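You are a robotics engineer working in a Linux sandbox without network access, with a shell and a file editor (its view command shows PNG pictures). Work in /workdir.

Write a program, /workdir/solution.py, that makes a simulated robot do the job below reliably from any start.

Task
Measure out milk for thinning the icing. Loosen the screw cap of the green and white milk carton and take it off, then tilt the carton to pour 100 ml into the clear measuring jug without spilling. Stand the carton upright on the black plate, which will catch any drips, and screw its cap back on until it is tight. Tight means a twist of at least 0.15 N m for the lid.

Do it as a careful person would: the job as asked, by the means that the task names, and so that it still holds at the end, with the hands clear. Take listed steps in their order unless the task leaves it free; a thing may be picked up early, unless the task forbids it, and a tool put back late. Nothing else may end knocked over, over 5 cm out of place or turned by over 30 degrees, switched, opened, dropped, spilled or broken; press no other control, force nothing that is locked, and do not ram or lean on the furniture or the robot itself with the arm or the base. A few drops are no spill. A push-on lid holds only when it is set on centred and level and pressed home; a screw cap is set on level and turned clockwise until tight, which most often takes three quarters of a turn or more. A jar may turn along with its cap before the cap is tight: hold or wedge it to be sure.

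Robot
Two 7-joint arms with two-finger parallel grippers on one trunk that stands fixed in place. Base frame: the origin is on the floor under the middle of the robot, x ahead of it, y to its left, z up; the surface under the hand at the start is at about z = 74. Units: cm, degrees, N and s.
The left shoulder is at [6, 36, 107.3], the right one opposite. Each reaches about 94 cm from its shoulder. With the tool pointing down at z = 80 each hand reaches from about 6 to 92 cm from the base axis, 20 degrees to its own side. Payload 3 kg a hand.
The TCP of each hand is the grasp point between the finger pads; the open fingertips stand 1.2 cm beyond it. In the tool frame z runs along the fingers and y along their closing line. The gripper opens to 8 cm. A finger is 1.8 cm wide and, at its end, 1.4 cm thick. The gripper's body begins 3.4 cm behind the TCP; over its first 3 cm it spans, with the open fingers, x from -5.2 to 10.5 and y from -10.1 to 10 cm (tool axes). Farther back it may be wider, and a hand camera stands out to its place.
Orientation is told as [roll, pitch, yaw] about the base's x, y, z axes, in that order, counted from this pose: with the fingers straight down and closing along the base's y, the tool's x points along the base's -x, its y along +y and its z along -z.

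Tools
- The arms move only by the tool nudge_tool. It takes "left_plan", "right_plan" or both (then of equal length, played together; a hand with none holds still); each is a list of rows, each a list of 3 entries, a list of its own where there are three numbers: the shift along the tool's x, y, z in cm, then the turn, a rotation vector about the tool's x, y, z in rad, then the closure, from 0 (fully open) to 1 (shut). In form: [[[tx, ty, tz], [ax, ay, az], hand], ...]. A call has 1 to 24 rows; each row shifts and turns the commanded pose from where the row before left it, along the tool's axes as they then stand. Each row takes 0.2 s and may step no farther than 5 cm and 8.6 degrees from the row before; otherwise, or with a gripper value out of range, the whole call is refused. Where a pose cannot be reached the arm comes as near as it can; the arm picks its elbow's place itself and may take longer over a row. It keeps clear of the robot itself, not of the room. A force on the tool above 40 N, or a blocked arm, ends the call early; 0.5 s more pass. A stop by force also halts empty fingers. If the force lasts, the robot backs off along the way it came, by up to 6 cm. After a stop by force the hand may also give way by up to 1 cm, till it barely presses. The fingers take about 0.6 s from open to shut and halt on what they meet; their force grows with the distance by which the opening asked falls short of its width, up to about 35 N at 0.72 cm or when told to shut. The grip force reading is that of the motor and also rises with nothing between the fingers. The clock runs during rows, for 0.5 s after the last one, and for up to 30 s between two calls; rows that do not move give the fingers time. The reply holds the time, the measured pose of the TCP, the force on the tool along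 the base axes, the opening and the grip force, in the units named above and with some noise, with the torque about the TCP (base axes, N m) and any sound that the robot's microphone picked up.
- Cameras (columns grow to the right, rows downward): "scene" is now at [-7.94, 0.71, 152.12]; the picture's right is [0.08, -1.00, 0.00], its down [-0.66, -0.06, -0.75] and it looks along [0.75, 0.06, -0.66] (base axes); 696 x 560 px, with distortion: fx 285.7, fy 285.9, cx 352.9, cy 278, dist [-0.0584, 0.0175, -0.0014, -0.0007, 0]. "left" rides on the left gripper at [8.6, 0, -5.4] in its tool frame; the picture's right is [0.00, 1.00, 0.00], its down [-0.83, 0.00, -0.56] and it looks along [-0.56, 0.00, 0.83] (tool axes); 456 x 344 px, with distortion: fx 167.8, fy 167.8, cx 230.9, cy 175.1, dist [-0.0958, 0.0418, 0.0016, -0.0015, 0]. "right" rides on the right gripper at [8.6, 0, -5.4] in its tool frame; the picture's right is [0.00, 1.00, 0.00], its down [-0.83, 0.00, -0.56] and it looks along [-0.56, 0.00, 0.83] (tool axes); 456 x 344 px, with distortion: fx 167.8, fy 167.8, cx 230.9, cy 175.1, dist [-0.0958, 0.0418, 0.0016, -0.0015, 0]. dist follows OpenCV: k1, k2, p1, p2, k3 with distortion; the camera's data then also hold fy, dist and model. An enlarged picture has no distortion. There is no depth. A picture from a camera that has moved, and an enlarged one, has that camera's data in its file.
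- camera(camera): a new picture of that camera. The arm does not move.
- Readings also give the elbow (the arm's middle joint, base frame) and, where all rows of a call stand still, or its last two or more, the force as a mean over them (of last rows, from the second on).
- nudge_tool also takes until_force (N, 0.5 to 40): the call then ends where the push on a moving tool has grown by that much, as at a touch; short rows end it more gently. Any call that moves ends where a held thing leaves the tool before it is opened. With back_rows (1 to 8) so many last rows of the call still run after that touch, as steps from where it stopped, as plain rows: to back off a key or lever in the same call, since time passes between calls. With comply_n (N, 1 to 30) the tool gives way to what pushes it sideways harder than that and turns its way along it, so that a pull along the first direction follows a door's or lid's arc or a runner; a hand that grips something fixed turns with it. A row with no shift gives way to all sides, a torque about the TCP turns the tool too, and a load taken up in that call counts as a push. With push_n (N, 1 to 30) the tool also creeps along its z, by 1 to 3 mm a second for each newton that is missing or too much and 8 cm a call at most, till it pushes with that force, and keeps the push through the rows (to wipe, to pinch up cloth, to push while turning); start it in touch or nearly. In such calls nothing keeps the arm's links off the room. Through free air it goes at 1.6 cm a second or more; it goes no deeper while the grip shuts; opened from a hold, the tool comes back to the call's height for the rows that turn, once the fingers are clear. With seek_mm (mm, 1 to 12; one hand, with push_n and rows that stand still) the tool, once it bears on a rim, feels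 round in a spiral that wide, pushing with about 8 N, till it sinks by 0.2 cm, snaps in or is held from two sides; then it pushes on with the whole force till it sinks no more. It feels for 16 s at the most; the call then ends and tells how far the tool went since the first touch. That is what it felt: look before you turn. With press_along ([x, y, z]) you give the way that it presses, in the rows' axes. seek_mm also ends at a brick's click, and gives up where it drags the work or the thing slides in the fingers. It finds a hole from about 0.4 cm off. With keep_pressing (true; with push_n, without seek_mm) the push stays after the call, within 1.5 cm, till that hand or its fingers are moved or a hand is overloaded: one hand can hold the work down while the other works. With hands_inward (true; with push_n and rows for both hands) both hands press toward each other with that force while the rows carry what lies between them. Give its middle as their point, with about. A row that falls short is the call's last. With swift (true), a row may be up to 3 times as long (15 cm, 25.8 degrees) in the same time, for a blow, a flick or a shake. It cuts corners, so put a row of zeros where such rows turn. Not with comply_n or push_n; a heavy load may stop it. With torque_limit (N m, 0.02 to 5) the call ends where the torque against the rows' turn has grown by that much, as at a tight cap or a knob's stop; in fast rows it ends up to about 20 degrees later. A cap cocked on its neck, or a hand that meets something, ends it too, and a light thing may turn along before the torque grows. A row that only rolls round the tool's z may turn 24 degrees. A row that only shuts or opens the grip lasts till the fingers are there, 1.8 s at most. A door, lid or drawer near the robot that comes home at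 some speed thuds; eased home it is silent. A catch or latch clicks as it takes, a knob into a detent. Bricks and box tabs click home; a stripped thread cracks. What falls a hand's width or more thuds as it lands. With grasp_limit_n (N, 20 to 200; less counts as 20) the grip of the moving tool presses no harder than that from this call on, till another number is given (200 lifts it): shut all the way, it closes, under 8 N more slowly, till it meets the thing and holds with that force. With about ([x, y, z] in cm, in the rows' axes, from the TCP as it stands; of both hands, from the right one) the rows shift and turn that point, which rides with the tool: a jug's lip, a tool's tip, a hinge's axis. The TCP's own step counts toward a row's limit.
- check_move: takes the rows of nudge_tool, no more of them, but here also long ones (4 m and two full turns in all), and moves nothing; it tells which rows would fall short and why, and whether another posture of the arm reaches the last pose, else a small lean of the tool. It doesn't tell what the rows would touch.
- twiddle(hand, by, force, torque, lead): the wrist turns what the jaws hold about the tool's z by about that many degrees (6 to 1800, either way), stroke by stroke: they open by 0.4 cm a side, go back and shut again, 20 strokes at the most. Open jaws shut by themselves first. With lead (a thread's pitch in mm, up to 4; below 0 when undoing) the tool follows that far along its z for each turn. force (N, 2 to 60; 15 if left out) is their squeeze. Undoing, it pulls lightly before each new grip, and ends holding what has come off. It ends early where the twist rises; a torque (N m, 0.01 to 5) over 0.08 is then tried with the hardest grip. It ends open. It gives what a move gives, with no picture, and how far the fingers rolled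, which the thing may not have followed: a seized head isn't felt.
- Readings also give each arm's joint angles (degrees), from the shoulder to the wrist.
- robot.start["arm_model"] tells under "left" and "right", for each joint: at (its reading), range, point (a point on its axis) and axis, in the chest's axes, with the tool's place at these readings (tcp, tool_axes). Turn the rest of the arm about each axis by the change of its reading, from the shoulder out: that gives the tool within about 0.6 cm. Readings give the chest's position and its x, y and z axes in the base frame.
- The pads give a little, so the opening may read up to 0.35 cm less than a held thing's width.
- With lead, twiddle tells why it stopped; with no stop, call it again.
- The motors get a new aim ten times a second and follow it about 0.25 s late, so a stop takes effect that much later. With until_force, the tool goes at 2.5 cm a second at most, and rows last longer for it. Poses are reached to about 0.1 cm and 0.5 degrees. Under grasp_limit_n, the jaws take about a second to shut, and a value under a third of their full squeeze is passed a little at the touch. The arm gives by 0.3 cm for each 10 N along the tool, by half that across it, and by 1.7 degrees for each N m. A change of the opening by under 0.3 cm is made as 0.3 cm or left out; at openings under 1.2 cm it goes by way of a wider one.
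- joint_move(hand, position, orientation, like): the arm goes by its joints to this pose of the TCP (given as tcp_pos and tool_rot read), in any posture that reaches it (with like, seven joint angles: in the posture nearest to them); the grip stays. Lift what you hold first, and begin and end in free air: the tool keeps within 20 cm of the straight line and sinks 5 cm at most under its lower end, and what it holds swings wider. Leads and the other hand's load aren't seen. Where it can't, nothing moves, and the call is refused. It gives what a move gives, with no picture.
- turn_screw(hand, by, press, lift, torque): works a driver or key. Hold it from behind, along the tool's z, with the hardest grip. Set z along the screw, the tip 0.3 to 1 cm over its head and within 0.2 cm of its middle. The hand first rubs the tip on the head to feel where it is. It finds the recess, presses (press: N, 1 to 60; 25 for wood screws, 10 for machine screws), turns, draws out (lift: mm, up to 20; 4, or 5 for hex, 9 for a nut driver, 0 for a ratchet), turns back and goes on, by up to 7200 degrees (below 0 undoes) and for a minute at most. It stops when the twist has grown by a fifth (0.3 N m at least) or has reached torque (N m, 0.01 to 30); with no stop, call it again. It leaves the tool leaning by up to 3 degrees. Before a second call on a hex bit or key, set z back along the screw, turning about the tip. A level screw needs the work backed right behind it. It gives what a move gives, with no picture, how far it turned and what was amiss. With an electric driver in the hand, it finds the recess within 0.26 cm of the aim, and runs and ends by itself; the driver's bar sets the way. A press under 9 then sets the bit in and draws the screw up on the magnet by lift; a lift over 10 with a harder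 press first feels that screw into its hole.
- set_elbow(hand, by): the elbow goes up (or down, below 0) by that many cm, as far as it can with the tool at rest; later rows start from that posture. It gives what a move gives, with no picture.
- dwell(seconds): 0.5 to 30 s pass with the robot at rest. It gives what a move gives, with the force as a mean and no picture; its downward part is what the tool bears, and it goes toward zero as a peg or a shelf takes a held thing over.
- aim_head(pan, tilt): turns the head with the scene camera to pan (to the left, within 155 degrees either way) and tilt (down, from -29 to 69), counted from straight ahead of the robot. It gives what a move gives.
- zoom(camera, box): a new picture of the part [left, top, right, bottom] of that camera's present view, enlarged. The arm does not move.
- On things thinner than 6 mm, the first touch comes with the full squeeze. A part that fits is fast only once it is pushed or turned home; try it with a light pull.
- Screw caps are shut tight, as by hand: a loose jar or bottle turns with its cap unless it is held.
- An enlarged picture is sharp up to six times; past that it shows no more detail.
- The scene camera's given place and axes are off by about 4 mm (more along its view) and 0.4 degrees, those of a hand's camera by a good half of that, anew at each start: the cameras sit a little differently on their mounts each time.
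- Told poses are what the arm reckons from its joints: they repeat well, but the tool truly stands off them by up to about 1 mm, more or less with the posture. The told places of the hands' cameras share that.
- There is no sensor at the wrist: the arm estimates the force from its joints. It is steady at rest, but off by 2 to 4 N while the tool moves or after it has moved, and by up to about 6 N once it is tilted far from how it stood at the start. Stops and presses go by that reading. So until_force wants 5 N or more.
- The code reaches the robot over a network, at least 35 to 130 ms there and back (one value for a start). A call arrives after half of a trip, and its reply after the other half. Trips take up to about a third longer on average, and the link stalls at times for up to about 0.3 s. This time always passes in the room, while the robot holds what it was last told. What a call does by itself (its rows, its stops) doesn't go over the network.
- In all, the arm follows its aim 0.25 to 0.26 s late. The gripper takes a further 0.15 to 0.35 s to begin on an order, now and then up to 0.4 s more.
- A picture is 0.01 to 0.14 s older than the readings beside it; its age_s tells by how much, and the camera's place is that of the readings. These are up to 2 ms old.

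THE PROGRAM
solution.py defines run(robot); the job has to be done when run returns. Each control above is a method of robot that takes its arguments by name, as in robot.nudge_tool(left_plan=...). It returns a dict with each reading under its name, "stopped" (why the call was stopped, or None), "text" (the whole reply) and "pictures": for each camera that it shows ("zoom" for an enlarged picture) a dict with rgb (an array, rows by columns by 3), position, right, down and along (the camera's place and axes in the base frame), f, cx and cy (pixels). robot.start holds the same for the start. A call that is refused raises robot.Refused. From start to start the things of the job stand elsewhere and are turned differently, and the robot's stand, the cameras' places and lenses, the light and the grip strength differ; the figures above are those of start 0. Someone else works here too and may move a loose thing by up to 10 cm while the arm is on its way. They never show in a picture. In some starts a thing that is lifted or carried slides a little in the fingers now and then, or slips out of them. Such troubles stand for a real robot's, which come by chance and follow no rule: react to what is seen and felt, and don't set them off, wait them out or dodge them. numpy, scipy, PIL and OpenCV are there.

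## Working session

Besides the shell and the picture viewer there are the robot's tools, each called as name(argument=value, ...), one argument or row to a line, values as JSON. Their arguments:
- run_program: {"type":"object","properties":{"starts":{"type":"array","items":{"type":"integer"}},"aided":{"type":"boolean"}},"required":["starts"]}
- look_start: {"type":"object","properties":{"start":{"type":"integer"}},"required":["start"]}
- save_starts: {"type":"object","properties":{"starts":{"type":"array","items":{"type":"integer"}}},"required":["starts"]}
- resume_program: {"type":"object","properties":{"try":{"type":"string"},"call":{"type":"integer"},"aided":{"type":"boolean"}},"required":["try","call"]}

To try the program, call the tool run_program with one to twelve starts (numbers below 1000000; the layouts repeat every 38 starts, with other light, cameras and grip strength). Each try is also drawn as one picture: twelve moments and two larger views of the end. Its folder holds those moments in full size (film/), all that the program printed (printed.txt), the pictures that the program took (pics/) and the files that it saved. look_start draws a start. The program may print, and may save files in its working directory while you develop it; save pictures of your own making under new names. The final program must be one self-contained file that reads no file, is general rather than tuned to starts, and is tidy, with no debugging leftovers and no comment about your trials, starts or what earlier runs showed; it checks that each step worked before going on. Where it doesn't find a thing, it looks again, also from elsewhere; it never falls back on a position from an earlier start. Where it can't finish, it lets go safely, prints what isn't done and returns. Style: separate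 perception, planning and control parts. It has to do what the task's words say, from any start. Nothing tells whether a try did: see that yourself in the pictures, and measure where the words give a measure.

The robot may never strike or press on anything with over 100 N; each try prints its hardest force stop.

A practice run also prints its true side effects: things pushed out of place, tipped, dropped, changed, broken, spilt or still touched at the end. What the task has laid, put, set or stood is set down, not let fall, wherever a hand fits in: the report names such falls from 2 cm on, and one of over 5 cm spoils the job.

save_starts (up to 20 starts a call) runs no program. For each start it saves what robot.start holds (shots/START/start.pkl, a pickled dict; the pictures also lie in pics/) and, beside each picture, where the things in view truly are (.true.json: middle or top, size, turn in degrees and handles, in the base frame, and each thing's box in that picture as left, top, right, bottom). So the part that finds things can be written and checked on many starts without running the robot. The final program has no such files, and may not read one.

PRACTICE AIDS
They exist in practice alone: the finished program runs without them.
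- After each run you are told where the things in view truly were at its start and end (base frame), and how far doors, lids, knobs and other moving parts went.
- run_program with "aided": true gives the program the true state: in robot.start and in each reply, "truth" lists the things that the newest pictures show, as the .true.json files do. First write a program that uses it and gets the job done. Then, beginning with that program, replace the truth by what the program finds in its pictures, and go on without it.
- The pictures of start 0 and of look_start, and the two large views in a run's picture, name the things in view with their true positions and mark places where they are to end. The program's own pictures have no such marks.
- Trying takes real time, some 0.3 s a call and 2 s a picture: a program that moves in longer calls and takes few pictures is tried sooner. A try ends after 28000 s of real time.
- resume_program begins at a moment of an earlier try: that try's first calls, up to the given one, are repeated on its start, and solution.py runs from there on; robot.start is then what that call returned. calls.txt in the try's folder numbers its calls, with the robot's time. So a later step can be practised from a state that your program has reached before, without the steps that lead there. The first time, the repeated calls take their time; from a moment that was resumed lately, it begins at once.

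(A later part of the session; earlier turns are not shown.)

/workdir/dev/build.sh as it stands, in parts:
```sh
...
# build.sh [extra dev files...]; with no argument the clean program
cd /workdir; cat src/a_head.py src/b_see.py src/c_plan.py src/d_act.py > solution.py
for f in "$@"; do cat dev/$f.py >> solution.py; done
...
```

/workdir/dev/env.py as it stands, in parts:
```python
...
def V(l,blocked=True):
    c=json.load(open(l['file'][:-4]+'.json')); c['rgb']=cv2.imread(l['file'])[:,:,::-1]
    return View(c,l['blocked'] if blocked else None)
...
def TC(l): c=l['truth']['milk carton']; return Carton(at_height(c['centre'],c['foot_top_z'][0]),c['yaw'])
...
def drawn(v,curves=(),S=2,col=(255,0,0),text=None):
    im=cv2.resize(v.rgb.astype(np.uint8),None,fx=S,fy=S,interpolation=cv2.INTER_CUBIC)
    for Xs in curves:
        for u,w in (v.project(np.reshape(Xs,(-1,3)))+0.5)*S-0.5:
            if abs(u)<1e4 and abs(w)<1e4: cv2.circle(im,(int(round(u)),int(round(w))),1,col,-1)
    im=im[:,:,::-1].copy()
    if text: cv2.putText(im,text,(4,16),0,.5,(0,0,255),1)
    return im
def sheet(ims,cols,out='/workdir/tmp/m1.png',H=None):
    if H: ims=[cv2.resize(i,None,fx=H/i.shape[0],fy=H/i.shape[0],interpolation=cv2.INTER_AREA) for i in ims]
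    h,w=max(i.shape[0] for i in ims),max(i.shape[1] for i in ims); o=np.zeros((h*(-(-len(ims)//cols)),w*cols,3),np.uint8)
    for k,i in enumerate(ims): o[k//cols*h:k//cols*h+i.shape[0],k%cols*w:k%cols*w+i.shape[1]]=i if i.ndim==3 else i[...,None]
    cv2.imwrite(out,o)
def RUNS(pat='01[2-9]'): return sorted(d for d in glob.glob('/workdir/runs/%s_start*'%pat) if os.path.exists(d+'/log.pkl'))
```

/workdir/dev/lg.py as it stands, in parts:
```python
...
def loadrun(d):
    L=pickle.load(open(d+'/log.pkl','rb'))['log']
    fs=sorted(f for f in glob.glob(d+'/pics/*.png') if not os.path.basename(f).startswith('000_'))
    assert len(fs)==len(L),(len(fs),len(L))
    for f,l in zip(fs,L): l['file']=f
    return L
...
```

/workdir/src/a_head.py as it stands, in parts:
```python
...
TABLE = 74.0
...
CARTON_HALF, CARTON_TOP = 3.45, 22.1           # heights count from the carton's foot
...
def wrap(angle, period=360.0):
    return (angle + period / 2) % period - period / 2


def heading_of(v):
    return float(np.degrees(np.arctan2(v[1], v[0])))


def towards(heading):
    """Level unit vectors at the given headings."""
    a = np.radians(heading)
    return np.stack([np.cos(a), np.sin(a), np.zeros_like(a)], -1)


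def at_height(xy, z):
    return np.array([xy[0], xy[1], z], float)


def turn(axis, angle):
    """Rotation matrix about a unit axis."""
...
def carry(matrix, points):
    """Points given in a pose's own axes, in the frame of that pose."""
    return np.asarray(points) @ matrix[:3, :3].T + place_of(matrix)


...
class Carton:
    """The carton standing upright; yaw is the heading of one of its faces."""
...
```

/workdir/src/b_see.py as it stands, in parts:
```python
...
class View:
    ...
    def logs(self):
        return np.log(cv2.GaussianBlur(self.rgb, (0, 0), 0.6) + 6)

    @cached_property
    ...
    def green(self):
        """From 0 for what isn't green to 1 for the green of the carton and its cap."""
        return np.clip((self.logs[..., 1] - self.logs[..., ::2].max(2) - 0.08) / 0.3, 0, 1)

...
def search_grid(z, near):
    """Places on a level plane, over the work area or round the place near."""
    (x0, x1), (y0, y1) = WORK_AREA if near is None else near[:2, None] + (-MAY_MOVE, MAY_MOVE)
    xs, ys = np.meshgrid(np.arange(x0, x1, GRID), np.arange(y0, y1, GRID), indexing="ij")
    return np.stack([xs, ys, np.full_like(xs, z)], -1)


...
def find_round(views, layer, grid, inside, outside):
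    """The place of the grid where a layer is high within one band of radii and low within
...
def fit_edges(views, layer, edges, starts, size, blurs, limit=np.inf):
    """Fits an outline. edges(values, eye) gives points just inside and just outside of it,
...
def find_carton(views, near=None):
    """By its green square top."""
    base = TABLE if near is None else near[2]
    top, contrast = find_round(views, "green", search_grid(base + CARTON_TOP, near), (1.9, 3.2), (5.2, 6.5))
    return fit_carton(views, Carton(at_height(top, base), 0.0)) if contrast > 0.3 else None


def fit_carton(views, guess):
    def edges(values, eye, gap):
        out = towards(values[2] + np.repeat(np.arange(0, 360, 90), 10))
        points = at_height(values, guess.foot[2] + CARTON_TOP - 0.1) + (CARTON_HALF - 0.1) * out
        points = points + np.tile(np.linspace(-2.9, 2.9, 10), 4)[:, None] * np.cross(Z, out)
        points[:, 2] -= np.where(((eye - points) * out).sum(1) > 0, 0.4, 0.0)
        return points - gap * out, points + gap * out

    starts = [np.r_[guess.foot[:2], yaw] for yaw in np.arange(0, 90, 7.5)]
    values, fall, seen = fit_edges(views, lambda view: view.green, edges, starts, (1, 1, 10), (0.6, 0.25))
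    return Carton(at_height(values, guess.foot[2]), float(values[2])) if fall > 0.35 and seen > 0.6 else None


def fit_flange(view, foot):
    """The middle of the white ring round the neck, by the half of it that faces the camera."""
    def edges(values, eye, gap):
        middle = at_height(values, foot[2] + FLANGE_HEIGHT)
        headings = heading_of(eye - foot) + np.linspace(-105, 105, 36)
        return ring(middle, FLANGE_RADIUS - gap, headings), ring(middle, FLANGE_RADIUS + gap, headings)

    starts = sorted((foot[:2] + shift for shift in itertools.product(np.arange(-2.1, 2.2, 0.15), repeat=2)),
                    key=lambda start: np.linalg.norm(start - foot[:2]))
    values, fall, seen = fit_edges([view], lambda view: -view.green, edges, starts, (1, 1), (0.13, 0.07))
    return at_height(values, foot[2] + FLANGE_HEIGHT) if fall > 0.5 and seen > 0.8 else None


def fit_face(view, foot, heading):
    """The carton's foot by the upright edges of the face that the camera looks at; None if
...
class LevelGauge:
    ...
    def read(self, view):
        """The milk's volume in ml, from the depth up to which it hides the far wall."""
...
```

```bash
cd /workdir; cat dev/env.py dev/lg.py dev/t1.py; ls runs shots | head -100
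```

```text
import sys; sys.path.insert(0,'/workdir/dev')
for _f in ('a_head','b_see','c_plan'): exec(compile(open('/workdir/src/%s.py'%_f).read(),_f,'exec'))
from lg import loadrun
import json,glob,os,time,pickle
np.set_printoptions(precision=2,suppress=True,linewidth=220)
def V(l,blocked=True):
    c=json.load(open(l['file'][:-4]+'.json')); c['rgb']=cv2.imread(l['file'])[:,:,::-1]
    return View(c,l['blocked'] if blocked else None)
def TJ(l): j=l['truth']['measuring jug']; return Jug(at_height(j['centre'],74)-1.75*towards(j['yaw']),j['yaw'])
def TC(l): c=l['truth']['milk carton']; return Carton(at_height(c['centre'],c['foot_top_z'][0]),c['yaw'])
def TP(l): return Plate(at_height(l['truth']['side plate']['centre'],74))
def drawn(v,curves=(),S=2,col=(255,0,0),text=None):
    im=cv2.resize(v.rgb.astype(np.uint8),None,fx=S,fy=S,interpolation=cv2.INTER_CUBIC)
    for Xs in curves:
        for u,w in (v.project(np.reshape(Xs,(-1,3)))+0.5)*S-0.5:
            if abs(u)<1e4 and abs(w)<1e4: cv2.circle(im,(int(round(u)),int(round(w))),1,col,-1)
    im=im[:,:,::-1].copy()
    if text: cv2.putText(im,text,(4,16),0,.5,(0,0,255),1)
    return im
def sheet(ims,cols,out='/workdir/tmp/m1.png',H=None):
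    if H: ims=[cv2.resize(i,None,fx=H/i.shape[0],fy=H/i.shape[0],interpolation=cv2.INTER_AREA) for i in ims]
    h,w=max(i.shape[0] for i in ims),max(i.shape[1] for i in ims); o=np.zeros((h*(-(-len(ims)//cols)),w*cols,3),np.uint8)
    for k,i in enumerate(ims): o[k//cols*h:k//cols*h+i.shape[0],k%cols*w:k%cols*w+i.shape[1]]=i if i.ndim==3 else i[...,None]
    cv2.imwrite(out,o)
def RUNS(pat='01[2-9]'): return sorted(d for d in glob.glob('/workdir/runs/%s_start*'%pat) if os.path.exists(d+'/log.pkl'))
import pickle,glob,os,json,numpy as np,cv2
def loadrun(d):
    L=pickle.load(open(d+'/log.pkl','rb'))['log']
    fs=sorted(f for f in glob.glob(d+'/pics/*.png') if not os.path.basename(f).startswith('000_'))
    assert len(fs)==len(L),(len(fs),len(L))
    for f,l in zip(fs,L): l['file']=f
    return L
if __name__=='__main__':
    import sys
    for l in loadrun(sys.argv[1]): print(os.path.basename(l['file']),l['camera'],'/'.join(l['stack'][1:-1]))
from env import *
for d in RUNS(sys.argv[1] if len(sys.argv)>1 else '01[2-9]'):
    L=loadrun(d); S=[l for l in L if 'survey' in l['stack']]; t=time.time()
    vs=[V(l) for l in S[1:4]]; C,J,P=TC(S[3]),TJ(S[3]),TP(S[3])
    c=find_carton(vs)
    for v in vs: v.blocked=np.vstack([v.blocked,C.balls()])
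    p=find_plate(vs); j,con,sec=find_jug(vs)
    ds=[V(l) for l in S[4:7]]
    for v in ds: v.blocked=np.vstack([v.blocked,C.balls()])
    j2,fall,seen=fit_jug(ds,j); sc=SCORE[0]; hs=np.arange(0,360,2); sec2=sc[np.abs(wrap(hs-j2.handle))>20].max()
    print(d[-8:],'carton',c and ((c.foot-C.foot)[:2],round(wrap(c.yaw-C.yaw,90),1)),'plate',p and (p.foot-P.foot)[:2],'jug',(j.foot-J.foot)[:2],'%.2f/%.2f'%(con,sec),(j2.foot-J.foot)[:2],'%.3f %.2f h %.0f %.2f/%.2f'%(fall,seen,wrap(j2.handle-J.handle),sc.max(),sec2),'%.1fs'%(time.time()-t))
runs:
003_start0
004_start0
005_start0
006_start0
007_start0
008_start0
009_start0
010_start0
011_start0
012_start5
013_start0
013_start1
013_start10
013_start15
013_start18
013_start2
013_start20
013_start29
013_start3
013_start33
013_start7
013_start9

shots:
0
1
10
11
12
13
14
15
16
17
18
19
2
20
21
22
23
24
25
26
27
28
29
3
30
31
32
33
34
35
36
37
4
5
6
7
8
9
```

```bash
cd /workdir; sed -n 280,325p src/d_act.py; python3 dev/lg.py runs/013_start3
```

```text
            self.survey()
            self.park_left()
        else:
            self.carton = found

    def back_off(self):
        """Opens the right hand and takes it back and up, away from the standing carton."""
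        rig = self.rig
        rig.grip("right", 0.0)
        self.hold = self.watch = None
        tool = rig.tool("right")
        ahead = towards(heading_of(tool[:3, 2]))
        back = np.clip(STAND_OFF + GRIP_SHORT - (self.carton.foot - place_of(tool)) @ ahead, 0, STAND_OFF)
        clear = shifted(tool, -back * ahead)
        rig.move("right", [clear], CAREFUL)
        rig.move("right", [pose(at_height(place_of(clear), READY_Z), level_hand(heading_of(ahead)))])
        return False

    def check_hold(self, limit=SLIDE_LIMIT):
        """Measures how the carton sits in the fingers now."""
        if abs(self.rig.opening("right") - 2 * CARTON_HALF) > 0.6:
            self.hold = self.watch = None
            raise Slipped
        hold = self.watch.measure(self.rig.picture("right"), self.rig.tool("right"))
        if hold is not None:
            self.hold = hold
        if limit is not None and (hold is None or self.watch.slide(hold) > limit):
            raise Slipped

    def carry_along(self, route, limit=SLIDE_LIMIT):
        """Carries the carton in short legs and looks after each how it sits."""
        for leg in self.rig.legs("right", route, CAREFUL, rows=7):
            stop = self.rig.play("right", leg)
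            self.check_hold(limit)
            if stop or separation(self.rig.tool("right"), leg[-1])[0] > 1.5:
                raise Trouble(f"the carton did not get through: {stop or 'out of reach'}")

    def set_down(self, foot, heading):
        """Lowers the carton till it bears, and lets it settle between the opened fingers."""
        rig = self.rig
        goal = standing_pose(foot, heading, self.hold)
        rig.move("right", [raised_to(goal, max(rig.tool("right")[2, 3], goal[2, 3]))], CREEP)
        for depth in (1.0, 3.0):
            if rig.travel("right", [shifted(goal, -depth * Z)], CREEP, until_force=7.0):
                break
        else:
005_scene.png scene g/survey/picture
006_zoom.png scene g/survey/close_up/close_up
007_left.png left g/survey/picture
008_right.png right g/survey/picture
009_zoom.png scene g/survey/close_up/close_up
010_zoom.png left g/survey/close_up/close_up
011_zoom.png right g/survey/close_up/close_up
017_right.png right take_carton/g/grasp_carton/g/look_at_carton/picture
018_zoom.png right take_carton/g/grasp_carton/g/look_at_carton/close_up/close_up
021_right.png right take_carton/g/grasp_carton/picture
024_right.png right take_carton/g/grasp_carton/picture
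027_right.png right take_carton/g/grasp_carton/picture
038_right.png right take_carton/g/grasp_carton/g/look_at_carton/picture
039_zoom.png right take_carton/g/grasp_carton/g/look_at_carton/close_up/close_up
042_right.png right take_carton/g/grasp_carton/g/look_at_carton/picture
043_zoom.png right take_carton/g/grasp_carton/g/look_at_carton/close_up/close_up
047_right.png right take_carton/g/grasp_carton/picture
050_right.png right take_carton/g/grasp_carton/picture
053_right.png right take_carton/g/grasp_carton/picture
056_right.png right take_carton/g/shift_carton/carry_along/g/check_hold/picture
058_right.png right take_carton/g/shift_carton/carry_along/g/check_hold/picture
062_right.png right take_carton/g/shift_carton/g/set_down/g/check_hold/picture
069_right.png right take_carton/g/grasp_carton/g/look_at_carton/picture
070_zoom.png right take_carton/g/grasp_carton/g/look_at_carton/close_up/close_up
074_right.png right take_carton/g/grasp_carton/picture
076_right.png right take_carton/g/grasp_carton/picture
080_right.png right take_carton/g/grasp_carton/picture
084_zoom.png left despite_slips/g/uncap/g/find_neck/close_up
086_zoom.png left despite_slips/g/uncap/g/find_neck/close_up
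093_zoom.png left despite_slips/g/uncap/cap_view/close_up
097_zoom.png left despite_slips/pour/g/look_at_jug/look_again/close_up/close_up
098_zoom.png left despite_slips/pour/g/look_at_jug/look_again/close_up/close_up
103_right.png right despite_slips/pour/carry_along/g/check_hold/picture
105_zoom.png left despite_slips/pour/g/look_at_jug/look_again/close_up/close_up
106_zoom.png left despite_slips/pour/g/look_at_jug/look_again/close_up/close_up
114_right.png right despite_slips/pour/carry_along/g/check_hold/picture
116_right.png right despite_slips/pour/tilt_to/g/check_hold/picture
118_right.png right despite_slips/pour/tilt_to/g/check_hold/picture
120_right.png right despite_slips/pour/tilt_to/g/check_hold/picture
121_zoom.png left despite_slips/pour/level_view/close_up
124_right.png right despite_slips/pour/g/meter_out/tilt_to/g/check_hold/picture
126_zoom.png left despite_slips/pour/g/meter_out/watch_level/level_view/close_up
128_zoom.png left despite_slips/pour/g/meter_out/watch_level/level_view/close_up
130_right.png right despite_slips/pour/g/meter_out/tilt_to/g/check_hold/picture
132_zoom.png left despite_slips/pour/g/meter_out/watch_level/level_view/close_up
134_zoom.png left despite_slips/pour/g/meter_out/watch_level/level_view/close_up
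137_right.png right despite_slips/pour/g/meter_out/tilt_to/g/check_hold/picture
139_zoom.png left despite_slips/pour/g/meter_out/watch_level/level_view/close_up
141_zoom.png left despite_slips/pour/g/meter_out/watch_level/level_view/close_up
143_right.png right despite_slips/pour/g/meter_out/tilt_to/g/check_hold/picture
145_zoom.png left despite_slips/pour/g/meter_out/watch_level/level_view/close_up
147_zoom.png left despite_slips/pour/g/meter_out/watch_level/level_view/close_up
150_right.png right despite_slips/pour/g/meter_out/tilt_to/g/check_hold/picture
152_zoom.png left despite_slips/pour/g/meter_out/watch_level/level_view/close_up
154_zoom.png left despite_slips/pour/g/meter_out/watch_level/level_view/close_up
156_right.png right despite_slips/pour/g/meter_out/tilt_to/g/check_hold/picture
158_zoom.png left despite_slips/pour/g/meter_out/watch_level/level_view/close_up
160_zoom.png left despite_slips/pour/g/meter_out/watch_level/level_view/close_up
162_right.png right despite_slips/pour/g/meter_out/tilt_to/g/check_hold/picture
165_zoom.png left despite_slips/pour/g/meter_out/watch_level/level_view/close_up
167_zoom.png left despite_slips/pour/g/meter_out/watch_level/level_view/close_up
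169_right.png right despite_slips/pour/g/meter_out/tilt_to/g/check_hold/picture
171_zoom.png left despite_slips/pour/g/meter_out/watch_level/level_view/close_up
173_zoom.png left despite_slips/pour/g/meter_out/watch_level/level_view/close_up
175_right.png right despite_slips/pour/g/meter_out/tilt_to/g/check_hold/picture
177_zoom.png left despite_slips/pour/g/meter_out/watch_level/level_view/close_up
180_zoom.png left despite_slips/pour/g/meter_out/watch_level/level_view/close_up
182_right.png right despite_slips/pour/g/meter_out/tilt_to/g/check_hold/picture
184_zoom.png left despite_slips/pour/g/meter_out/watch_level/level_view/close_up
186_zoom.png left despite_slips/pour/g/meter_out/watch_level/level_view/close_up
188_right.png right despite_slips/pour/g/meter_out/tilt_to/g/check_hold/picture
190_zoom.png left despite_slips/pour/g/meter_out/watch_level/level_view/close_up
192_zoom.png left despite_slips/pour/g/meter_out/watch_level/level_view/close_up
194_right.png right despite_slips/pour/g/meter_out/tilt_to/g/check_hold/picture
197_zoom.png left despite_slips/pour/g/meter_out/watch_level/level_view/close_up
199_zoom.png left despite_slips/pour/g/meter_out/watch_level/level_view/close_up
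201_right.png right despite_slips/pour/g/meter_out/tilt_to/g/check_hold/picture
203_zoom.png left despite_slips/pour/g/meter_out/watch_level/level_view/close_up
205_zoom.png left despite_slips/pour/g/meter_out/watch_level/level_view/close_up
207_right.png right despite_slips/pour/g/meter_out/tilt_to/g/check_hold/picture
209_zoom.png left despite_slips/pour/g/meter_out/watch_level/level_view/close_up
211_zoom.png left despite_slips/pour/g/meter_out/watch_level/level_view/close_up
214_zoom.png left despite_slips/pour/g/meter_out/watch_level/level_view/close_up
216_right.png right despite_slips/pour/g/meter_out/tilt_to/g/check_hold/picture
218_zoom.png left despite_slips/pour/g/meter_out/watch_level/level_view/close_up
220_zoom.png left despite_slips/pour/g/meter_out/watch_level/level_view/close_up
222_zoom.png left despite_slips/pour/g/meter_out/watch_level/level_view/close_up
224_zoom.png left despite_slips/pour/g/meter_out/watch_level/level_view/close_up
226_zoom.png left despite_slips/pour/g/meter_out/watch_level/level_view/close_up
228_right.png right despite_slips/pour/g/meter_out/tilt_to/g/check_hold/picture
230_zoom.png left despite_slips/pour/g/meter_out/watch_level/level_view/close_up
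233_zoom.png left despite_slips/pour/g/meter_out/watch_level/level_view/close_up
235_zoom.png left despite_slips/pour/g/meter_out/watch_level/level_view/close_up
237_zoom.png left despite_slips/pour/g/meter_out/watch_level/level_view/close_up
239_zoom.png left despite_slips/pour/g/meter_out/watch_level/level_view/close_up
241_right.png right despite_slips/pour/g/meter_out/tilt_to/g/check_hold/picture
243_zoom.png left despite_slips/pour/g/meter_out/watch_level/level_view/close_up
245_zoom.png left despite_slips/pour/g/meter_out/watch_level/level_view/close_up
247_zoom.png left despite_slips/pour/g/meter_out/watch_level/level_view/close_up
249_right.png right despite_slips/pour/g/meter_out/tilt_to/g/check_hold/picture
251_zoom.png left despite_slips/pour/g/meter_out/watch_level/level_view/close_up
255_zoom.png left despite_slips/pour/g/meter_out/level_view/close_up
261_zoom.png left despite_slips/stand_on_plate/g/look_at_plate/look_again/close_up/close_up
262_zoom.png left despite_slips/stand_on_plate/g/look_at_plate/look_again/close_up/close_up
266_right.png right despite_slips/stand_on_plate/carry_along/g/check_hold/picture
268_right.png right despite_slips/stand_on_plate/carry_along/g/check_hold/picture
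270_zoom.png left despite_slips/stand_on_plate/g/look_at_plate/look_again/close_up/close_up
271_zoom.png left despite_slips/stand_on_plate/g/look_at_plate/look_again/close_up/close_up
275_right.png right despite_slips/stand_on_plate/g/set_down/g/check_hold/picture
280_zoom.png left despite_slips/g/recap/g/find_neck/close_up
282_zoom.png left despite_slips/g/recap/g/find_neck/close_up
283_zoom.png left despite_slips/g/recap/cap_view/close_up
297_right.png right inspect/g/look_at_carton/picture
298_zoom.png right inspect/g/look_at_carton/close_up/close_up
```

```bash
cd /workdir; cat > dev/t2.py <<'EOF'
from env import *
def edges_for(guess):
    def edges(values, eye, gap):
        out = towards(values[2] + np.repeat(np.arange(0, 360, 90), 10))
        points = at_height(values, guess.foot[2] + CARTON_TOP - 0.1) + (CARTON_HALF - 0.1) * out
        points = points + np.tile(np.linspace(-2.9, 2.9, 10), 4)[:, None] * np.cross(Z, out)
        points[:, 2] -= np.where(((eye - points) * out).sum(1) > 0, 0.4, 0.0)
        return points - gap * out, points + gap * out
    return edges
ims=[]
for d in RUNS():
    L=loadrun(d); S=[l for l in L if 'survey' in l['stack']]
    vs=[V(l) for l in S[1:4]]; C=TC(S[3])
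    top,con=find_round(vs,"green",search_grid(TABLE+CARTON_TOP,None),(1.9,3.2),(5.2,6.5))
    g=Carton(at_height(top,TABLE),0); starts=[np.r_[g.foot[:2],y] for y in np.arange(0,90,7.5)]
    val,fall,seen=fit_edges(vs,lambda v:v.green,edges_for(g),starts,(1,1,10),(0.6,0.25))
    print(d[-8:],val[:2]-C.foot[:2],round(wrap(val[2]-C.yaw,90),1),'%.2f %.2f'%(fall,seen),end=' | ')
    K=[l for l in L if 'look_at_carton' in l['stack']][:2]
    for l in K:
        v=V(l); C=TC(l)
        val,fall,seen=fit_edges([v],lambda v:v.green,edges_for(g),[np.r_[C.foot[:2]+.5,y] for y in np.arange(0,90,7.5)],(1,1,10),(0.6,0.25))
        print(val[:2]-C.foot[:2],round(wrap(val[2]-C.yaw,90),1),'%.2f %.2f'%(fall,seen),end=' | ')
    if K: ims.append(drawn(v,edges_for(g)(val,v.eye,0.25),S=1,text=d[-8:]))
    print()
sheet(ims[:9],3)
EOF
python3 dev/t2.py
```

```text
2_start5 [-0.32  0.5 ] -0.3 0.41 1.00 | [0.07 0.02] 0.7 0.68 1.00 | [-0.02  0.04] 0.8 0.81 1.00 | 
3_start0 [-0.14  0.41] -1.4 0.37 1.00 | [-0.23  0.05] -1.0 0.35 1.00 | [ 0.12 -0.01] -0.8 0.62 1.00 | 
3_start1 [-0.12  0.07] 0.9 0.31 1.00 | [-0.03 -0.04] 0.1 0.79 1.00 | [-0.05 -0.01] -0.2 0.85 1.00 | 
_start10 [-0.66 -0.46] 0.8 0.27 1.00 | [-0.08  0.16] -0.6 0.55 1.00 | [-0.17  0.11] 0.2 0.84 1.00 | 
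_start15 [-0.28 -0.16] 0.4 0.41 1.00 | [ 0.26 -0.2 ] 1.2 0.67 1.00 | [ 0.15 -0.2 ] 1.1 0.77 1.00 | 
_start18 [ 0.18 -0.4 ] -3.1 0.28 1.00 | [0.25 0.28] 0.2 0.66 1.00 | [0.08 0.24] 0.3 0.74 1.00 | 
3_start2 [-0.05 -0.06] 0.4 0.49 1.00 | [-0.72  0.07] -0.3 0.41 1.00 | [-0.82 -0.03] 0.5 0.56 1.00 | 
_start20 [-0.14  0.35] -2.1 0.31 1.00 | [ 0.29 -0.11] -0.3 0.37 1.00 | [ 0.32 -0.29] -1.0 0.69 1.00 | 
_start29 [ 0.01 -0.56] -1.2 0.33 1.00 | [-0.66 -0.1 ] -0.5 0.41 1.00 | [-0.8  -0.19] -0.9 0.55 1.00 | 
3_start3 [-0.83  0.19] -1.1 0.31 1.00 | [0.6  0.24] -0.6 0.52 1.00 | [0.46 0.16] -0.9 0.76 1.00 | 
_start33 [ 0.16 -0.06] -1.7 0.39 1.00 | [-0.13  0.07] 0.4 0.57 1.00 | [-0.2  -0.01] 1.1 0.71 1.00 | 
3_start7 [0.01 0.46] -0.8 0.33 1.00 | [ 0.25 -0.11] 0.8 0.68 1.00 | [ 0.2  -0.16] -0.0 0.78 1.00 | 
3_start9 [0.26 0.2 ] 1.2 0.23 1.00 | [ 1.23 -0.04] -1.6 0.33 1.00 | [ 0.92 -0.11] -1.2 0.40 1.00 | 
```

View /workdir/tmp/m1.png

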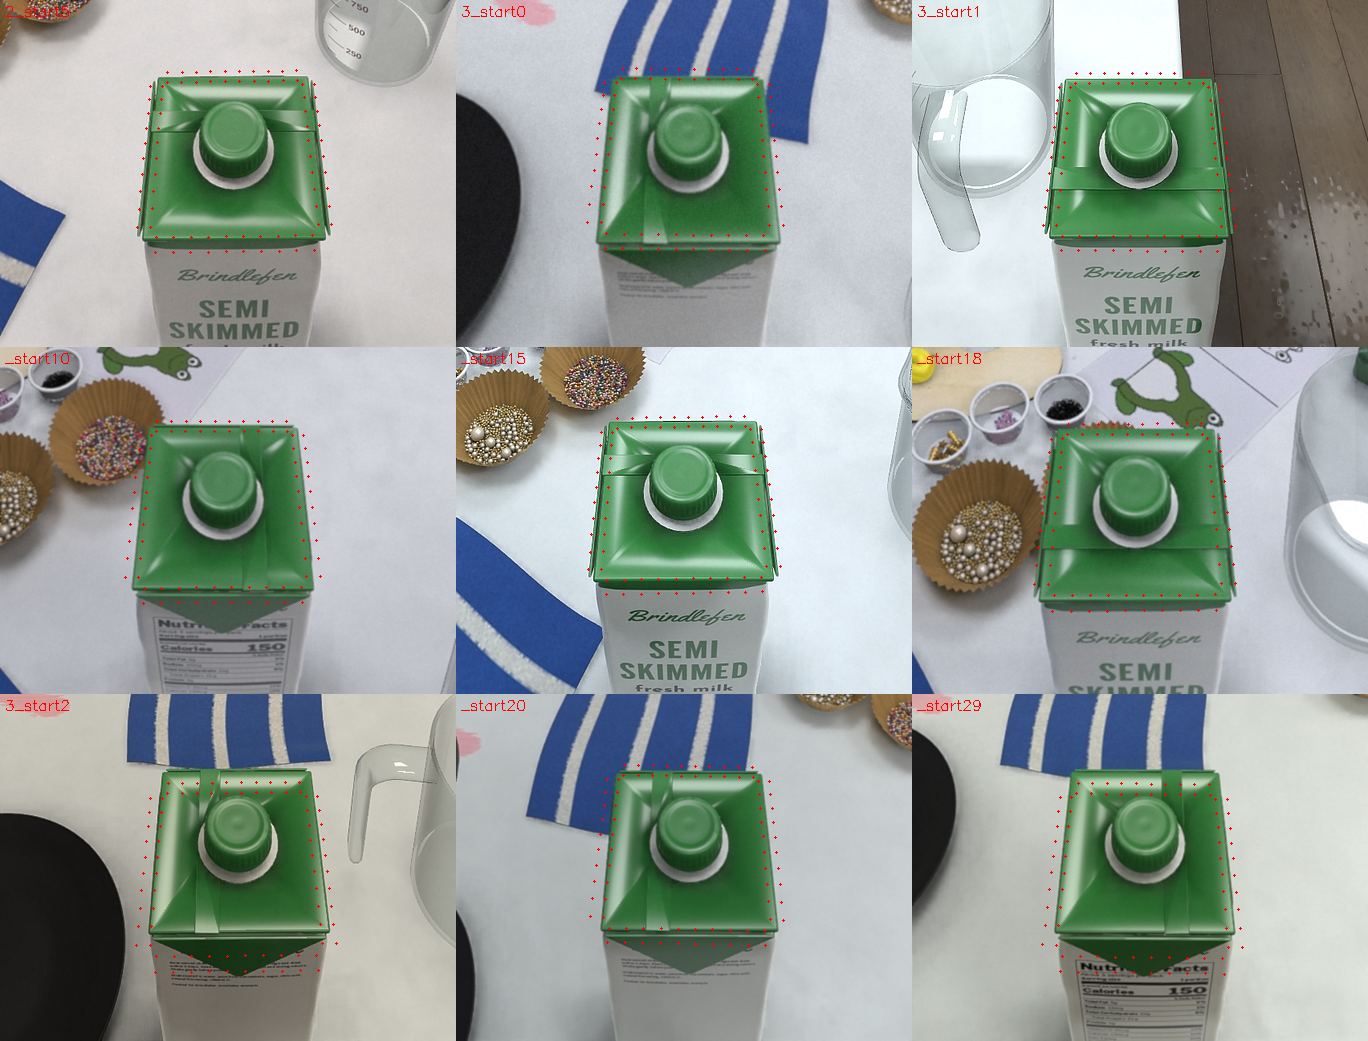

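```bash
cd /workdir; sed -n 325,345p src/d_act.py
```

```text
        else:
            raise Trouble("the carton met nothing to stand on")
        self.check_hold(None)
        stands = place_of(rig.tool("right") @ self.hold)
        rig.grip("right", 0.0)
        self.carton = Carton(at_height(stands, foot[2]), heading)

    def shift_carton(self):
        """Stands the carton on a free spot and lets go of it."""
        try:
            if self.hold is not None:
                way = self.planner.onto_free_spot(self.rig.joints("right"), self.hold, self.jug, self.plate, self.bare)
                if way is None:
                    raise Trouble("there is no free spot for the carton")
                foot = place_of(way.route[-1] @ self.hold)
                self.carry_along(way.route[:-1], None)
                self.set_down(foot, way.heading)
        except Slipped:
            pass
        if self.hold is None:
            self.carton = Carton(at_height(place_of(self.rig.tool("right")), TABLE), self.carton.yaw)
```

```bash
cd /workdir; python3 - <<'EOF'
import re
s=open('src/b_see.py').read()
old=s[s.index("def fit_carton(views, guess):"):s.index("def fit_flange")]
new='''def fit_carton(views, guess):
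    def edges(values, eye, gap):
        out = towards(values[2] + np.repeat(np.arange(0, 360, 90), 10))
        middles = at_height(values, guess.foot[2] + CARTON_TOP - 0.1) + (CARTON_HALF - 0.1) * out
        along = np.tile(np.linspace(-2.9, 2.9, 10), 4)
        near = ((eye - middles) * out).sum(1) > 0          # there a green flap may hang between the corners
        points = middles + np.where(near, 2.9 * np.sign(along), along)[:, None] * np.cross(Z, out) - 0.4 * near[:, None] * Z
        return points - gap * out, points + gap * out

    starts = [np.r_[guess.foot[:2], yaw] for yaw in np.arange(0, 90, 7.5)]
    values, fall, seen = fit_edges(views, lambda view: view.green, edges, starts, (1, 1, 10), (0.6, 0.25))
    FALL[0] = fall
    return Carton(at_height(values, guess.foot[2]), float(values[2])) if fall > 0.15 and seen > 0.6 else None


FALL = [0]


'''
open('src/b_see.py','w').write(s.replace(old,new))
EOF
cat > dev/t2.py <<'EOF'
from env import *
def err(c,C): return 'None' if c is None else '%s %4.1f %.2f'%(c.foot[:2]-C.foot[:2],wrap(c.yaw-C.yaw,90),FALL[0])
for d in RUNS():
    L=loadrun(d); S=[l for l in L if 'survey' in l['stack']]
    vs=[V(l) for l in S[1:4]]; C=TC(S[3])
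    print(d[-8:],err(find_carton(vs),C),end=' || ')
    K=[l for l in L if 'look_at_carton' in l['stack']]
    for a,b in zip(K[::2],K[1::2]):
        C=TC(a); c=find_carton([V(a)],C.foot+[3,-4,0]); print(err(c,C),end=' > ')
        print(c and err(fit_carton([V(b)],c),C),end=' | ')
    print()
EOF
python3 dev/t2.py
```

```text
2_start5 [-0.23  0.51] -1.5 0.46 || [ 0.09 -0.02]  1.0 0.67 > [-0.01  0.02]  0.8 0.81 | [0.11 0.22]  0.3 0.76 > [-0.    0.12]  0.1 0.78 | 
3_start0 [-0.05  0.57]  0.4 0.34 || [-0.04  0.04]  1.2 0.43 > [-0.06 -0.05] -1.2 0.76 | 
3_start1 [-0.08  0.1 ]  1.2 0.33 || [-0.03 -0.05]  0.3 0.79 > [-0.06 -0.02] -0.4 0.86 | [0.01 0.09] -0.7 0.56 > [-0.02 -0.  ]  0.0 0.64 | 
_start10 [-0.56 -0.38]  1.4 0.28 || [-0.04  0.1 ] -0.1 0.59 > [-0.16  0.09] -0.3 0.87 | [-0.18  0.16] -1.2 0.33 > [-0.2   0.03] -1.6 0.61 | [-0.12  0.02]  0.3 0.50 > [-0.16 -0.1 ] -0.3 0.82 | 
_start15 [-0.15 -0.14]  1.8 0.44 || [ 0.28 -0.24]  1.3 0.67 > [ 0.17 -0.23]  1.3 0.79 | 
_start18 [ 0.3  -0.28] -4.7 0.25 || [0.25 0.26] -0.1 0.65 > [0.09 0.24] -0.0 0.74 | [-0.02  0.24]  0.0 0.46 > [-0.03  0.16] -0.4 0.53 | [-0.    0.21]  0.6 0.44 > [0.04 0.11] -0.4 0.50 | [-0.17  0.3 ] -1.0 0.71 > [-0.18  0.25] -1.5 0.78 | 
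3_start2 [ 0.07 -0.06]  1.1 0.51 || [ 0.15 -0.01]  0.4 0.43 > [ 0.04 -0.08] -0.9 0.66 | 
_start20 [-0.2   0.38] -1.1 0.34 || [ 0.44 -0.16]  1.3 0.41 > [ 0.33 -0.29] -1.0 0.79 | [ 0.34 -0.22] -0.4 0.52 > [ 0.27 -0.36] -1.2 0.82 | 
_start29 [ 0.13 -0.55] -4.2 0.38 || [ 0.18 -0.08] -0.4 0.53 > [ 0.09 -0.16] -1.9 0.76 | [ 0.21 -0.14] -0.2 0.72 > [ 0.14 -0.25] -0.4 0.89 | 
3_start3 [-0.54  0.18] -2.3 0.30 || [0.61 0.22] -0.2 0.53 > [0.46 0.16] -0.9 0.80 | [0.59 0.21] -0.5 0.63 > [0.46 0.16] -1.1 0.86 | [0.61 0.24] -0.5 0.53 > [0.46 0.17] -1.4 0.80 | [0.52 0.33] -0.4 0.32 > [0.42 0.15] -1.1 0.68 | [0.57 0.32] -0.2 0.50 > [0.44 0.17] -0.8 0.81 | 
_start33 [ 0.25 -0.03] -2.4 0.43 || [-0.12  0.08]  0.1 0.53 > [-0.16 -0.03]  1.1 0.73 | 
3_start7 [-0.16 -0.16] -1.0 0.34 || [ 0.31 -0.13]  1.1 0.65 > [ 0.22 -0.16] -0.4 0.79 | [0.38 0.05] -1.5 0.78 > [ 0.32 -0.06] -1.2 0.85 | 
3_start9 [ 0.6  -0.14]  4.0 0.25 || [0.78 0.28] -4.2 0.28 > [0.73 0.58] -15.9 0.42 | 
```

```bash
cd /workdir; cat > dev/t3.py <<'EOF'
from env import *
ims=[]
for n,k in ((9,0),(18,2),(1,2)):
    L=loadrun('/workdir/runs/013_start%d'%n); K=[l for l in L if 'look_at_carton' in l['stack']]
    for l in K[k:k+2]:
        v=V(l); ims+=[drawn(v,S=1),(v.green*255).astype(np.uint8)]
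sheet(ims,4,H=290)
EOF
python3 dev/t3.py
```

```text
(no output)
```

View /workdir/tmp/m1.png

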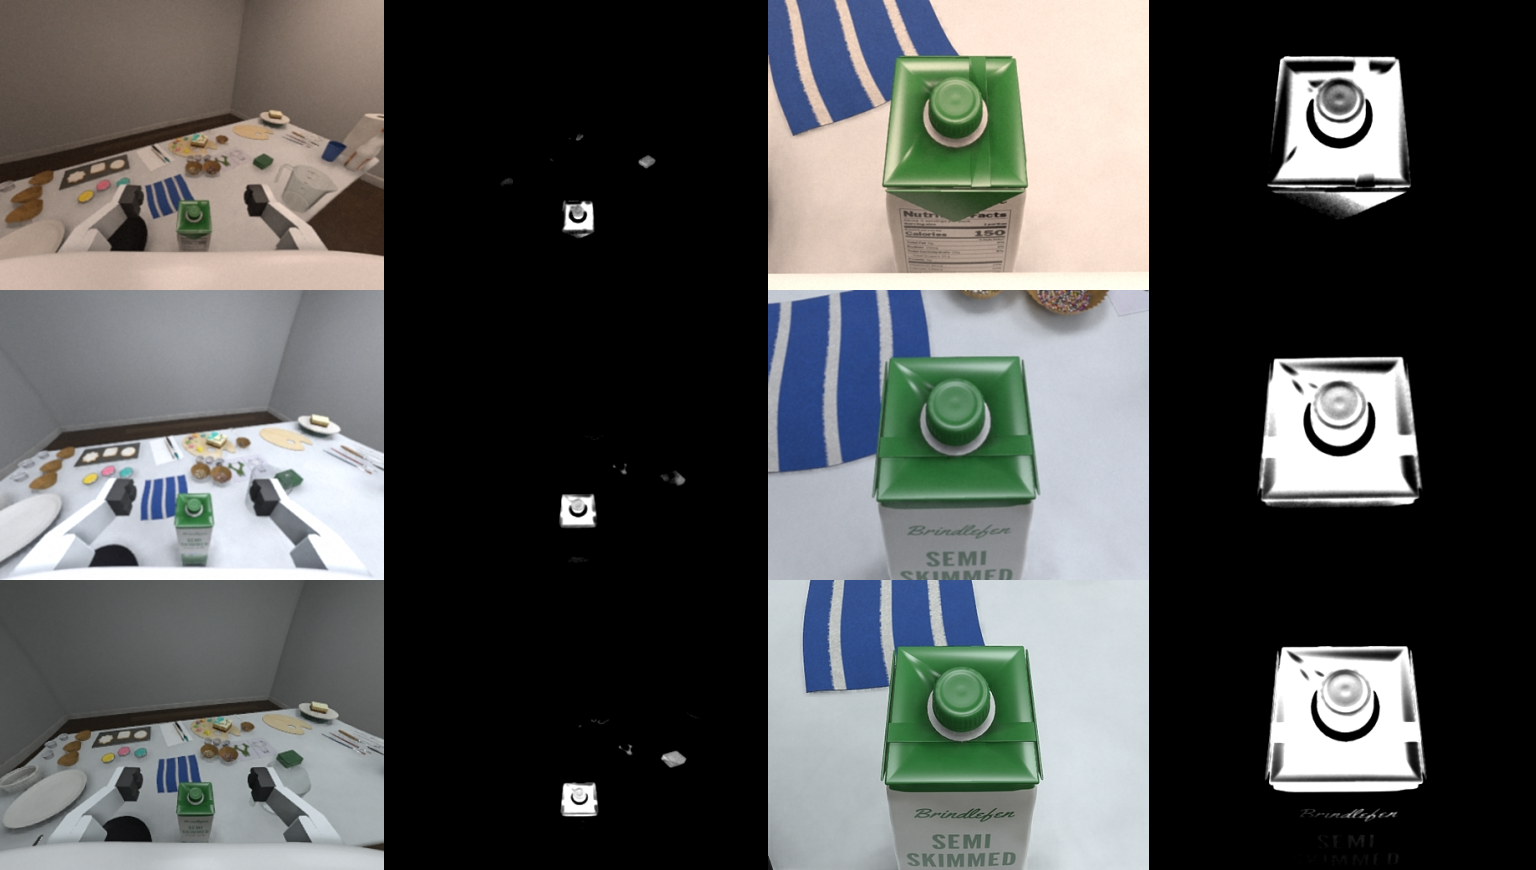

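```bash
cd /workdir; python3 - <<'EOF'
s=open('src/b_see.py').read()
s=s.replace('''        return np.log(cv2.GaussianBlur(self.rgb, (0, 0), 0.6) + 6)
''','''        """The colours' logarithms, less the cast of the bright parts."""
        logs = np.log(cv2.GaussianBlur(self.rgb, (0, 0), 0.6) + 6)
        grey = logs.mean(2, keepdims=True)
        bright = (logs.max(2) < np.log(256)) | (logs.max(2) <= np.percentile(logs.max(2), 20))
        bright &= grey[..., 0] >= np.percentile(grey[bright], 65)
        return logs - np.median((logs - grey)[bright], axis=0)
''')
s=s.replace("- 0.08) / 0.3, 0, 1)","- 0.03) / 0.17, 0, 1)")
open('src/b_see.py','w').write(s)
EOF
python3 dev/t2.py; python3 dev/t3.py
```

```text
2_start5 [-0.23  0.5 ] -1.9 0.44 || [0.06 0.05]  1.3 0.76 > [-0.02  0.04]  0.7 0.81 | [0.08 0.17]  1.3 0.71 > [-0.    0.08]  0.9 0.78 | 
3_start0 [0.16 0.48]  0.1 0.41 || [-0.11 -0.05]  0.0 0.78 > [-0.09 -0.1 ] -0.2 0.90 | 
3_start1 [-0.08  0.07]  1.2 0.39 || [-0.01 -0.05]  0.3 0.74 > [-0.03 -0.01]  0.1 0.84 | [0.06 0.1 ] -0.3 0.79 > [0.02 0.01]  0.1 0.81 | 
_start10 [ 0.  -0.1]  1.1 0.34 || [-0.1   0.14]  0.5 0.81 > [-0.2   0.11] -0.2 0.93 | [-0.23  0.01] -0.1 0.73 > [-0.23 -0.03] -0.9 0.86 | [-0.19 -0.08]  0.3 0.79 > [-0.2  -0.15]  0.4 0.92 | 
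_start15 [-0.18 -0.13] -0.3 0.55 || [ 0.27 -0.22]  0.9 0.72 > [ 0.17 -0.23]  0.9 0.80 | 
_start18 [ 0.16 -0.38] -4.3 0.33 || [0.32 0.4 ] -2.9 0.60 > [0.11 0.38] -0.3 0.68 | [-0.08  0.25] -0.3 0.74 > [-0.12  0.18]  0.4 0.72 | [-0.04  0.24]  0.1 0.74 > [-0.07  0.14]  0.4 0.71 | [-0.1   0.41] -1.1 0.64 > [-0.13  0.38] -1.1 0.70 | 
3_start2 [ 0.02 -0.08]  0.3 0.62 || [ 0.04 -0.06]  1.2 0.75 > [ 0.01 -0.13] -0.3 0.83 | 
_start20 [-0.09  0.34] -0.9 0.38 || [ 0.32 -0.27] -0.2 0.76 > [ 0.31 -0.33] -0.2 0.91 | [ 0.33 -0.32] -0.4 0.81 > [ 0.26 -0.39] -0.5 0.92 | 
_start29 [ 0.19 -0.57] -1.7 0.46 || [ 0.1  -0.12] -1.6 0.78 > [ 0.07 -0.19] -1.3 0.88 | [ 0.17 -0.2 ]  0.4 0.78 > [ 0.11 -0.27] -0.4 0.89 | 
3_start3 [-0.57  0.21] -3.0 0.39 || [0.47 0.14]  0.8 0.80 > [0.41 0.13] -0.5 0.91 | [0.47 0.22]  0.4 0.84 > [0.4  0.15] -0.8 0.92 | [0.43 0.16] -0.1 0.81 > [0.4  0.14] -0.9 0.92 | [0.37 0.15]  0.3 0.75 > [0.37 0.1 ] -0.5 0.90 | [0.48 0.21] -0.1 0.84 > [0.43 0.12] -0.0 0.92 | 
_start33 [ 0.21 -0.04] -2.2 0.46 || [-0.09  0.07]  0.7 0.78 > [-0.14  0.01]  0.5 0.85 | 
3_start7 [-0.15 -0.13]  0.4 0.38 || [ 0.26 -0.1 ] -0.1 0.83 > [ 0.2  -0.15] -0.1 0.86 | [ 0.4  -0.01]  0.6 0.74 > [ 0.31 -0.07] -0.6 0.84 | 
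3_start9 [ 0.04 -0.39] -5.5 0.31 || [ 0.6  -0.08]  0.7 0.72 > [ 0.55 -0.07] -0.9 0.86 | 
```

```bash
cd /workdir; cat > dev/t4.py <<'EOF'
from env import *
ims=[]
for d in RUNS():
    L=loadrun(d); K=[l for l in L if l['stack'][-2]=='grasp_carton']
    print(d[-8:],end=' ')
    for i,l in enumerate(K):
        if l['opening']['right']<7.5: continue
        v=V(l); C=TC(l); h=heading_of(l['tools']['right'][:3,2])
        sc,f=fit_face(v,C.foot+[.3,-.3,0],h); e=(f-C.foot)@turn(Z,h)
        print('%.2f %s'%(sc,e[:2]),end=' | ')
        if i==1: ims.append(drawn(v,[carry(l['tools']['right'],[(x,y,z) for x in (-.9,.9) for y in (-4,4) for z in (1.2,-1.2)])],S=1,text=d[-8:]))
    print()
sheet(ims[:9],3)
EOF
python3 dev/t4.py
```

```text
2_start5 
3_start0 
3_start1 
_start10 
_start15 
_start18 
3_start2 
_start20 
_start29 
3_start3 
_start33 
3_start7 
3_start9 Traceback (most recent call last):
  File "/workdir/dev/t4.py", line 13, in <module>
    sheet(ims[:9],3)
    ~~~~~^^^^^^^^^^^
  File "/workdir/dev/env.py", line 22, in sheet
    h,w=max(i.shape[0] for i in ims),max(i.shape[1] for i in ims); o=np.zeros((h*(-(-len(ims)//cols)),w*cols,3),np.uint8)
        ~~~^^^^^^^^^^^^^^^^^^^^^^^^^
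ValueError: max() iterable argument is empty
```

View /workdir/tmp/m1.png

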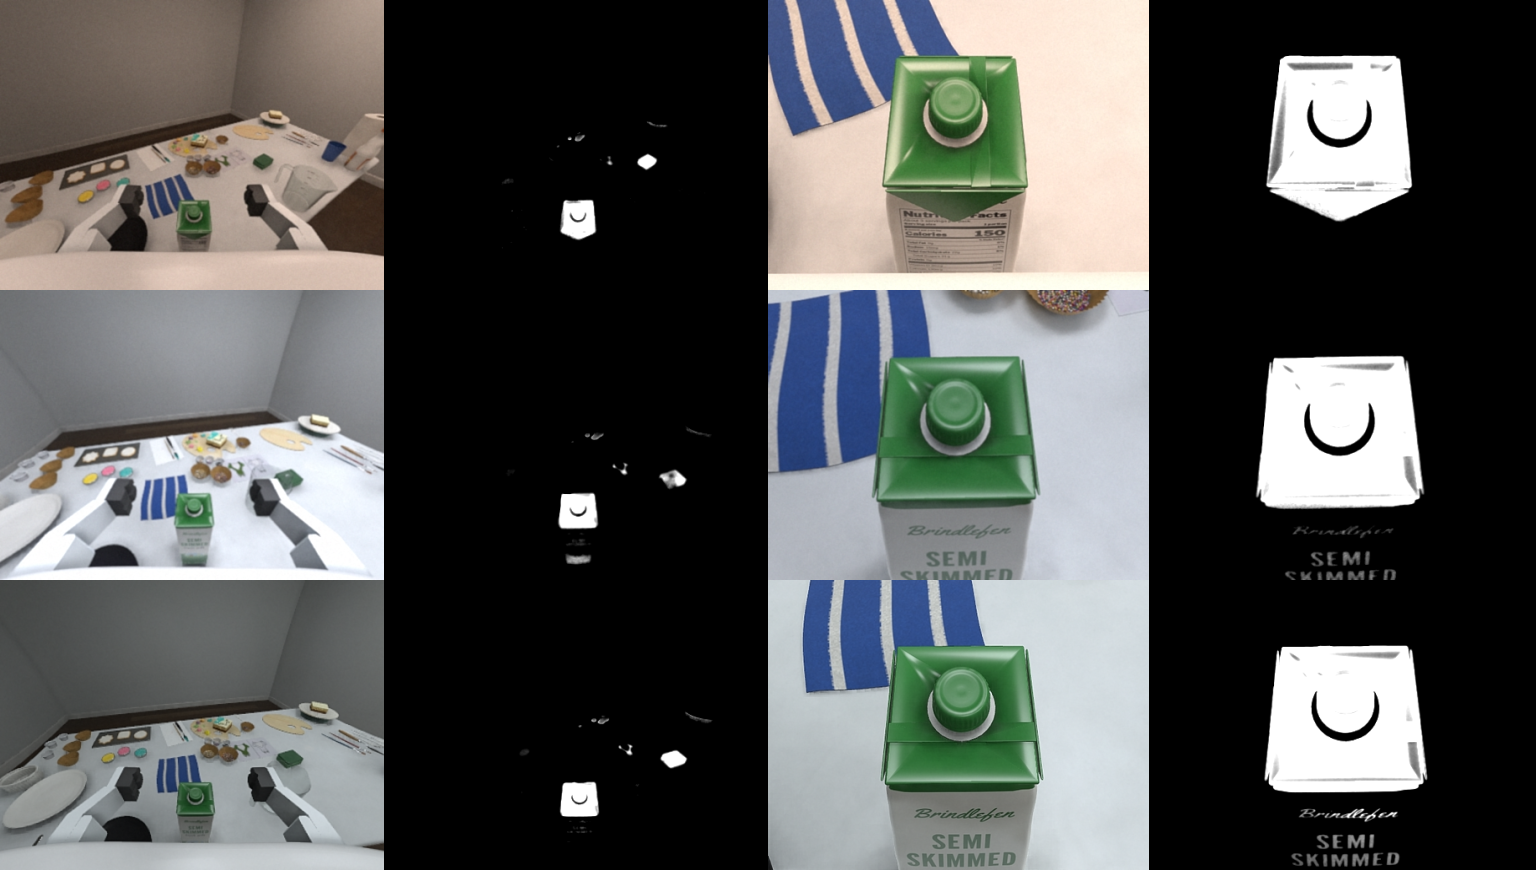

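```bash
cd /workdir; sed -i "s/l\['stack'\]\[-2\]=='grasp_carton'/l['stack'][-3]=='grasp_carton'/" dev/t4.py; python3 dev/t4.py
```

```text
2_start5 1.00 [0.2  0.12] | 0.99 [0.3  0.04] | 
3_start0 0.97 [ 0.32 -0.15] | 0.98 [ 0.22 -0.19] | 
3_start1 1.00 [ 0.6  -0.13] | 0.98 [ 0.3  -0.13] | 1.00 [ 0.26 -0.02] | 1.00 [ 0.16 -0.06] | 
_start10 0.77 [ 0.61 -0.01] | 0.83 [ 0.41 -0.13] | 0.97 [ 0.65 -0.19] | 0.92 [ 0.15 -0.03] | 
_start15 1.00 [0.71 0.25] | 0.97 [0.51 0.09] | 
_start18 0.97 [0.22 0.24] | 0.98 [-0.18  0.16] | 0.99 [-0.14  0.18] | 1.00 [-0.34  0.18] | 0.99 [-0.04  0.14] | 0.99 [-0.14  0.18] | 
3_start2 0.97 [ 0.41 -0.24] | 0.98 [ 0.61 -0.32] | 
_start20 0.97 [ 0.77 -0.35] | 0.98 [ 0.87 -0.27] | 
_start29 0.96 [ 0.58 -0.19] | 0.96 [ 0.48 -0.18] | 
3_start3 0.81 [1.41 0.2 ] | 0.79 [1.21 0.16] | 0.80 [1.1  0.15] | 0.81 [1.3  0.19] | 0.97 [1.15 0.05] | 0.98 [0.76 0.14] | 
_start33 1.00 [ 0.41 -0.22] | 0.99 [ 0.31 -0.11] | 
3_start7 0.99 [0.28 0.01] | 1.00 [0.27 0.01] | 
3_start9 0.89 [0.91 0.21] | 0.98 [1.01 0.13] | 
```

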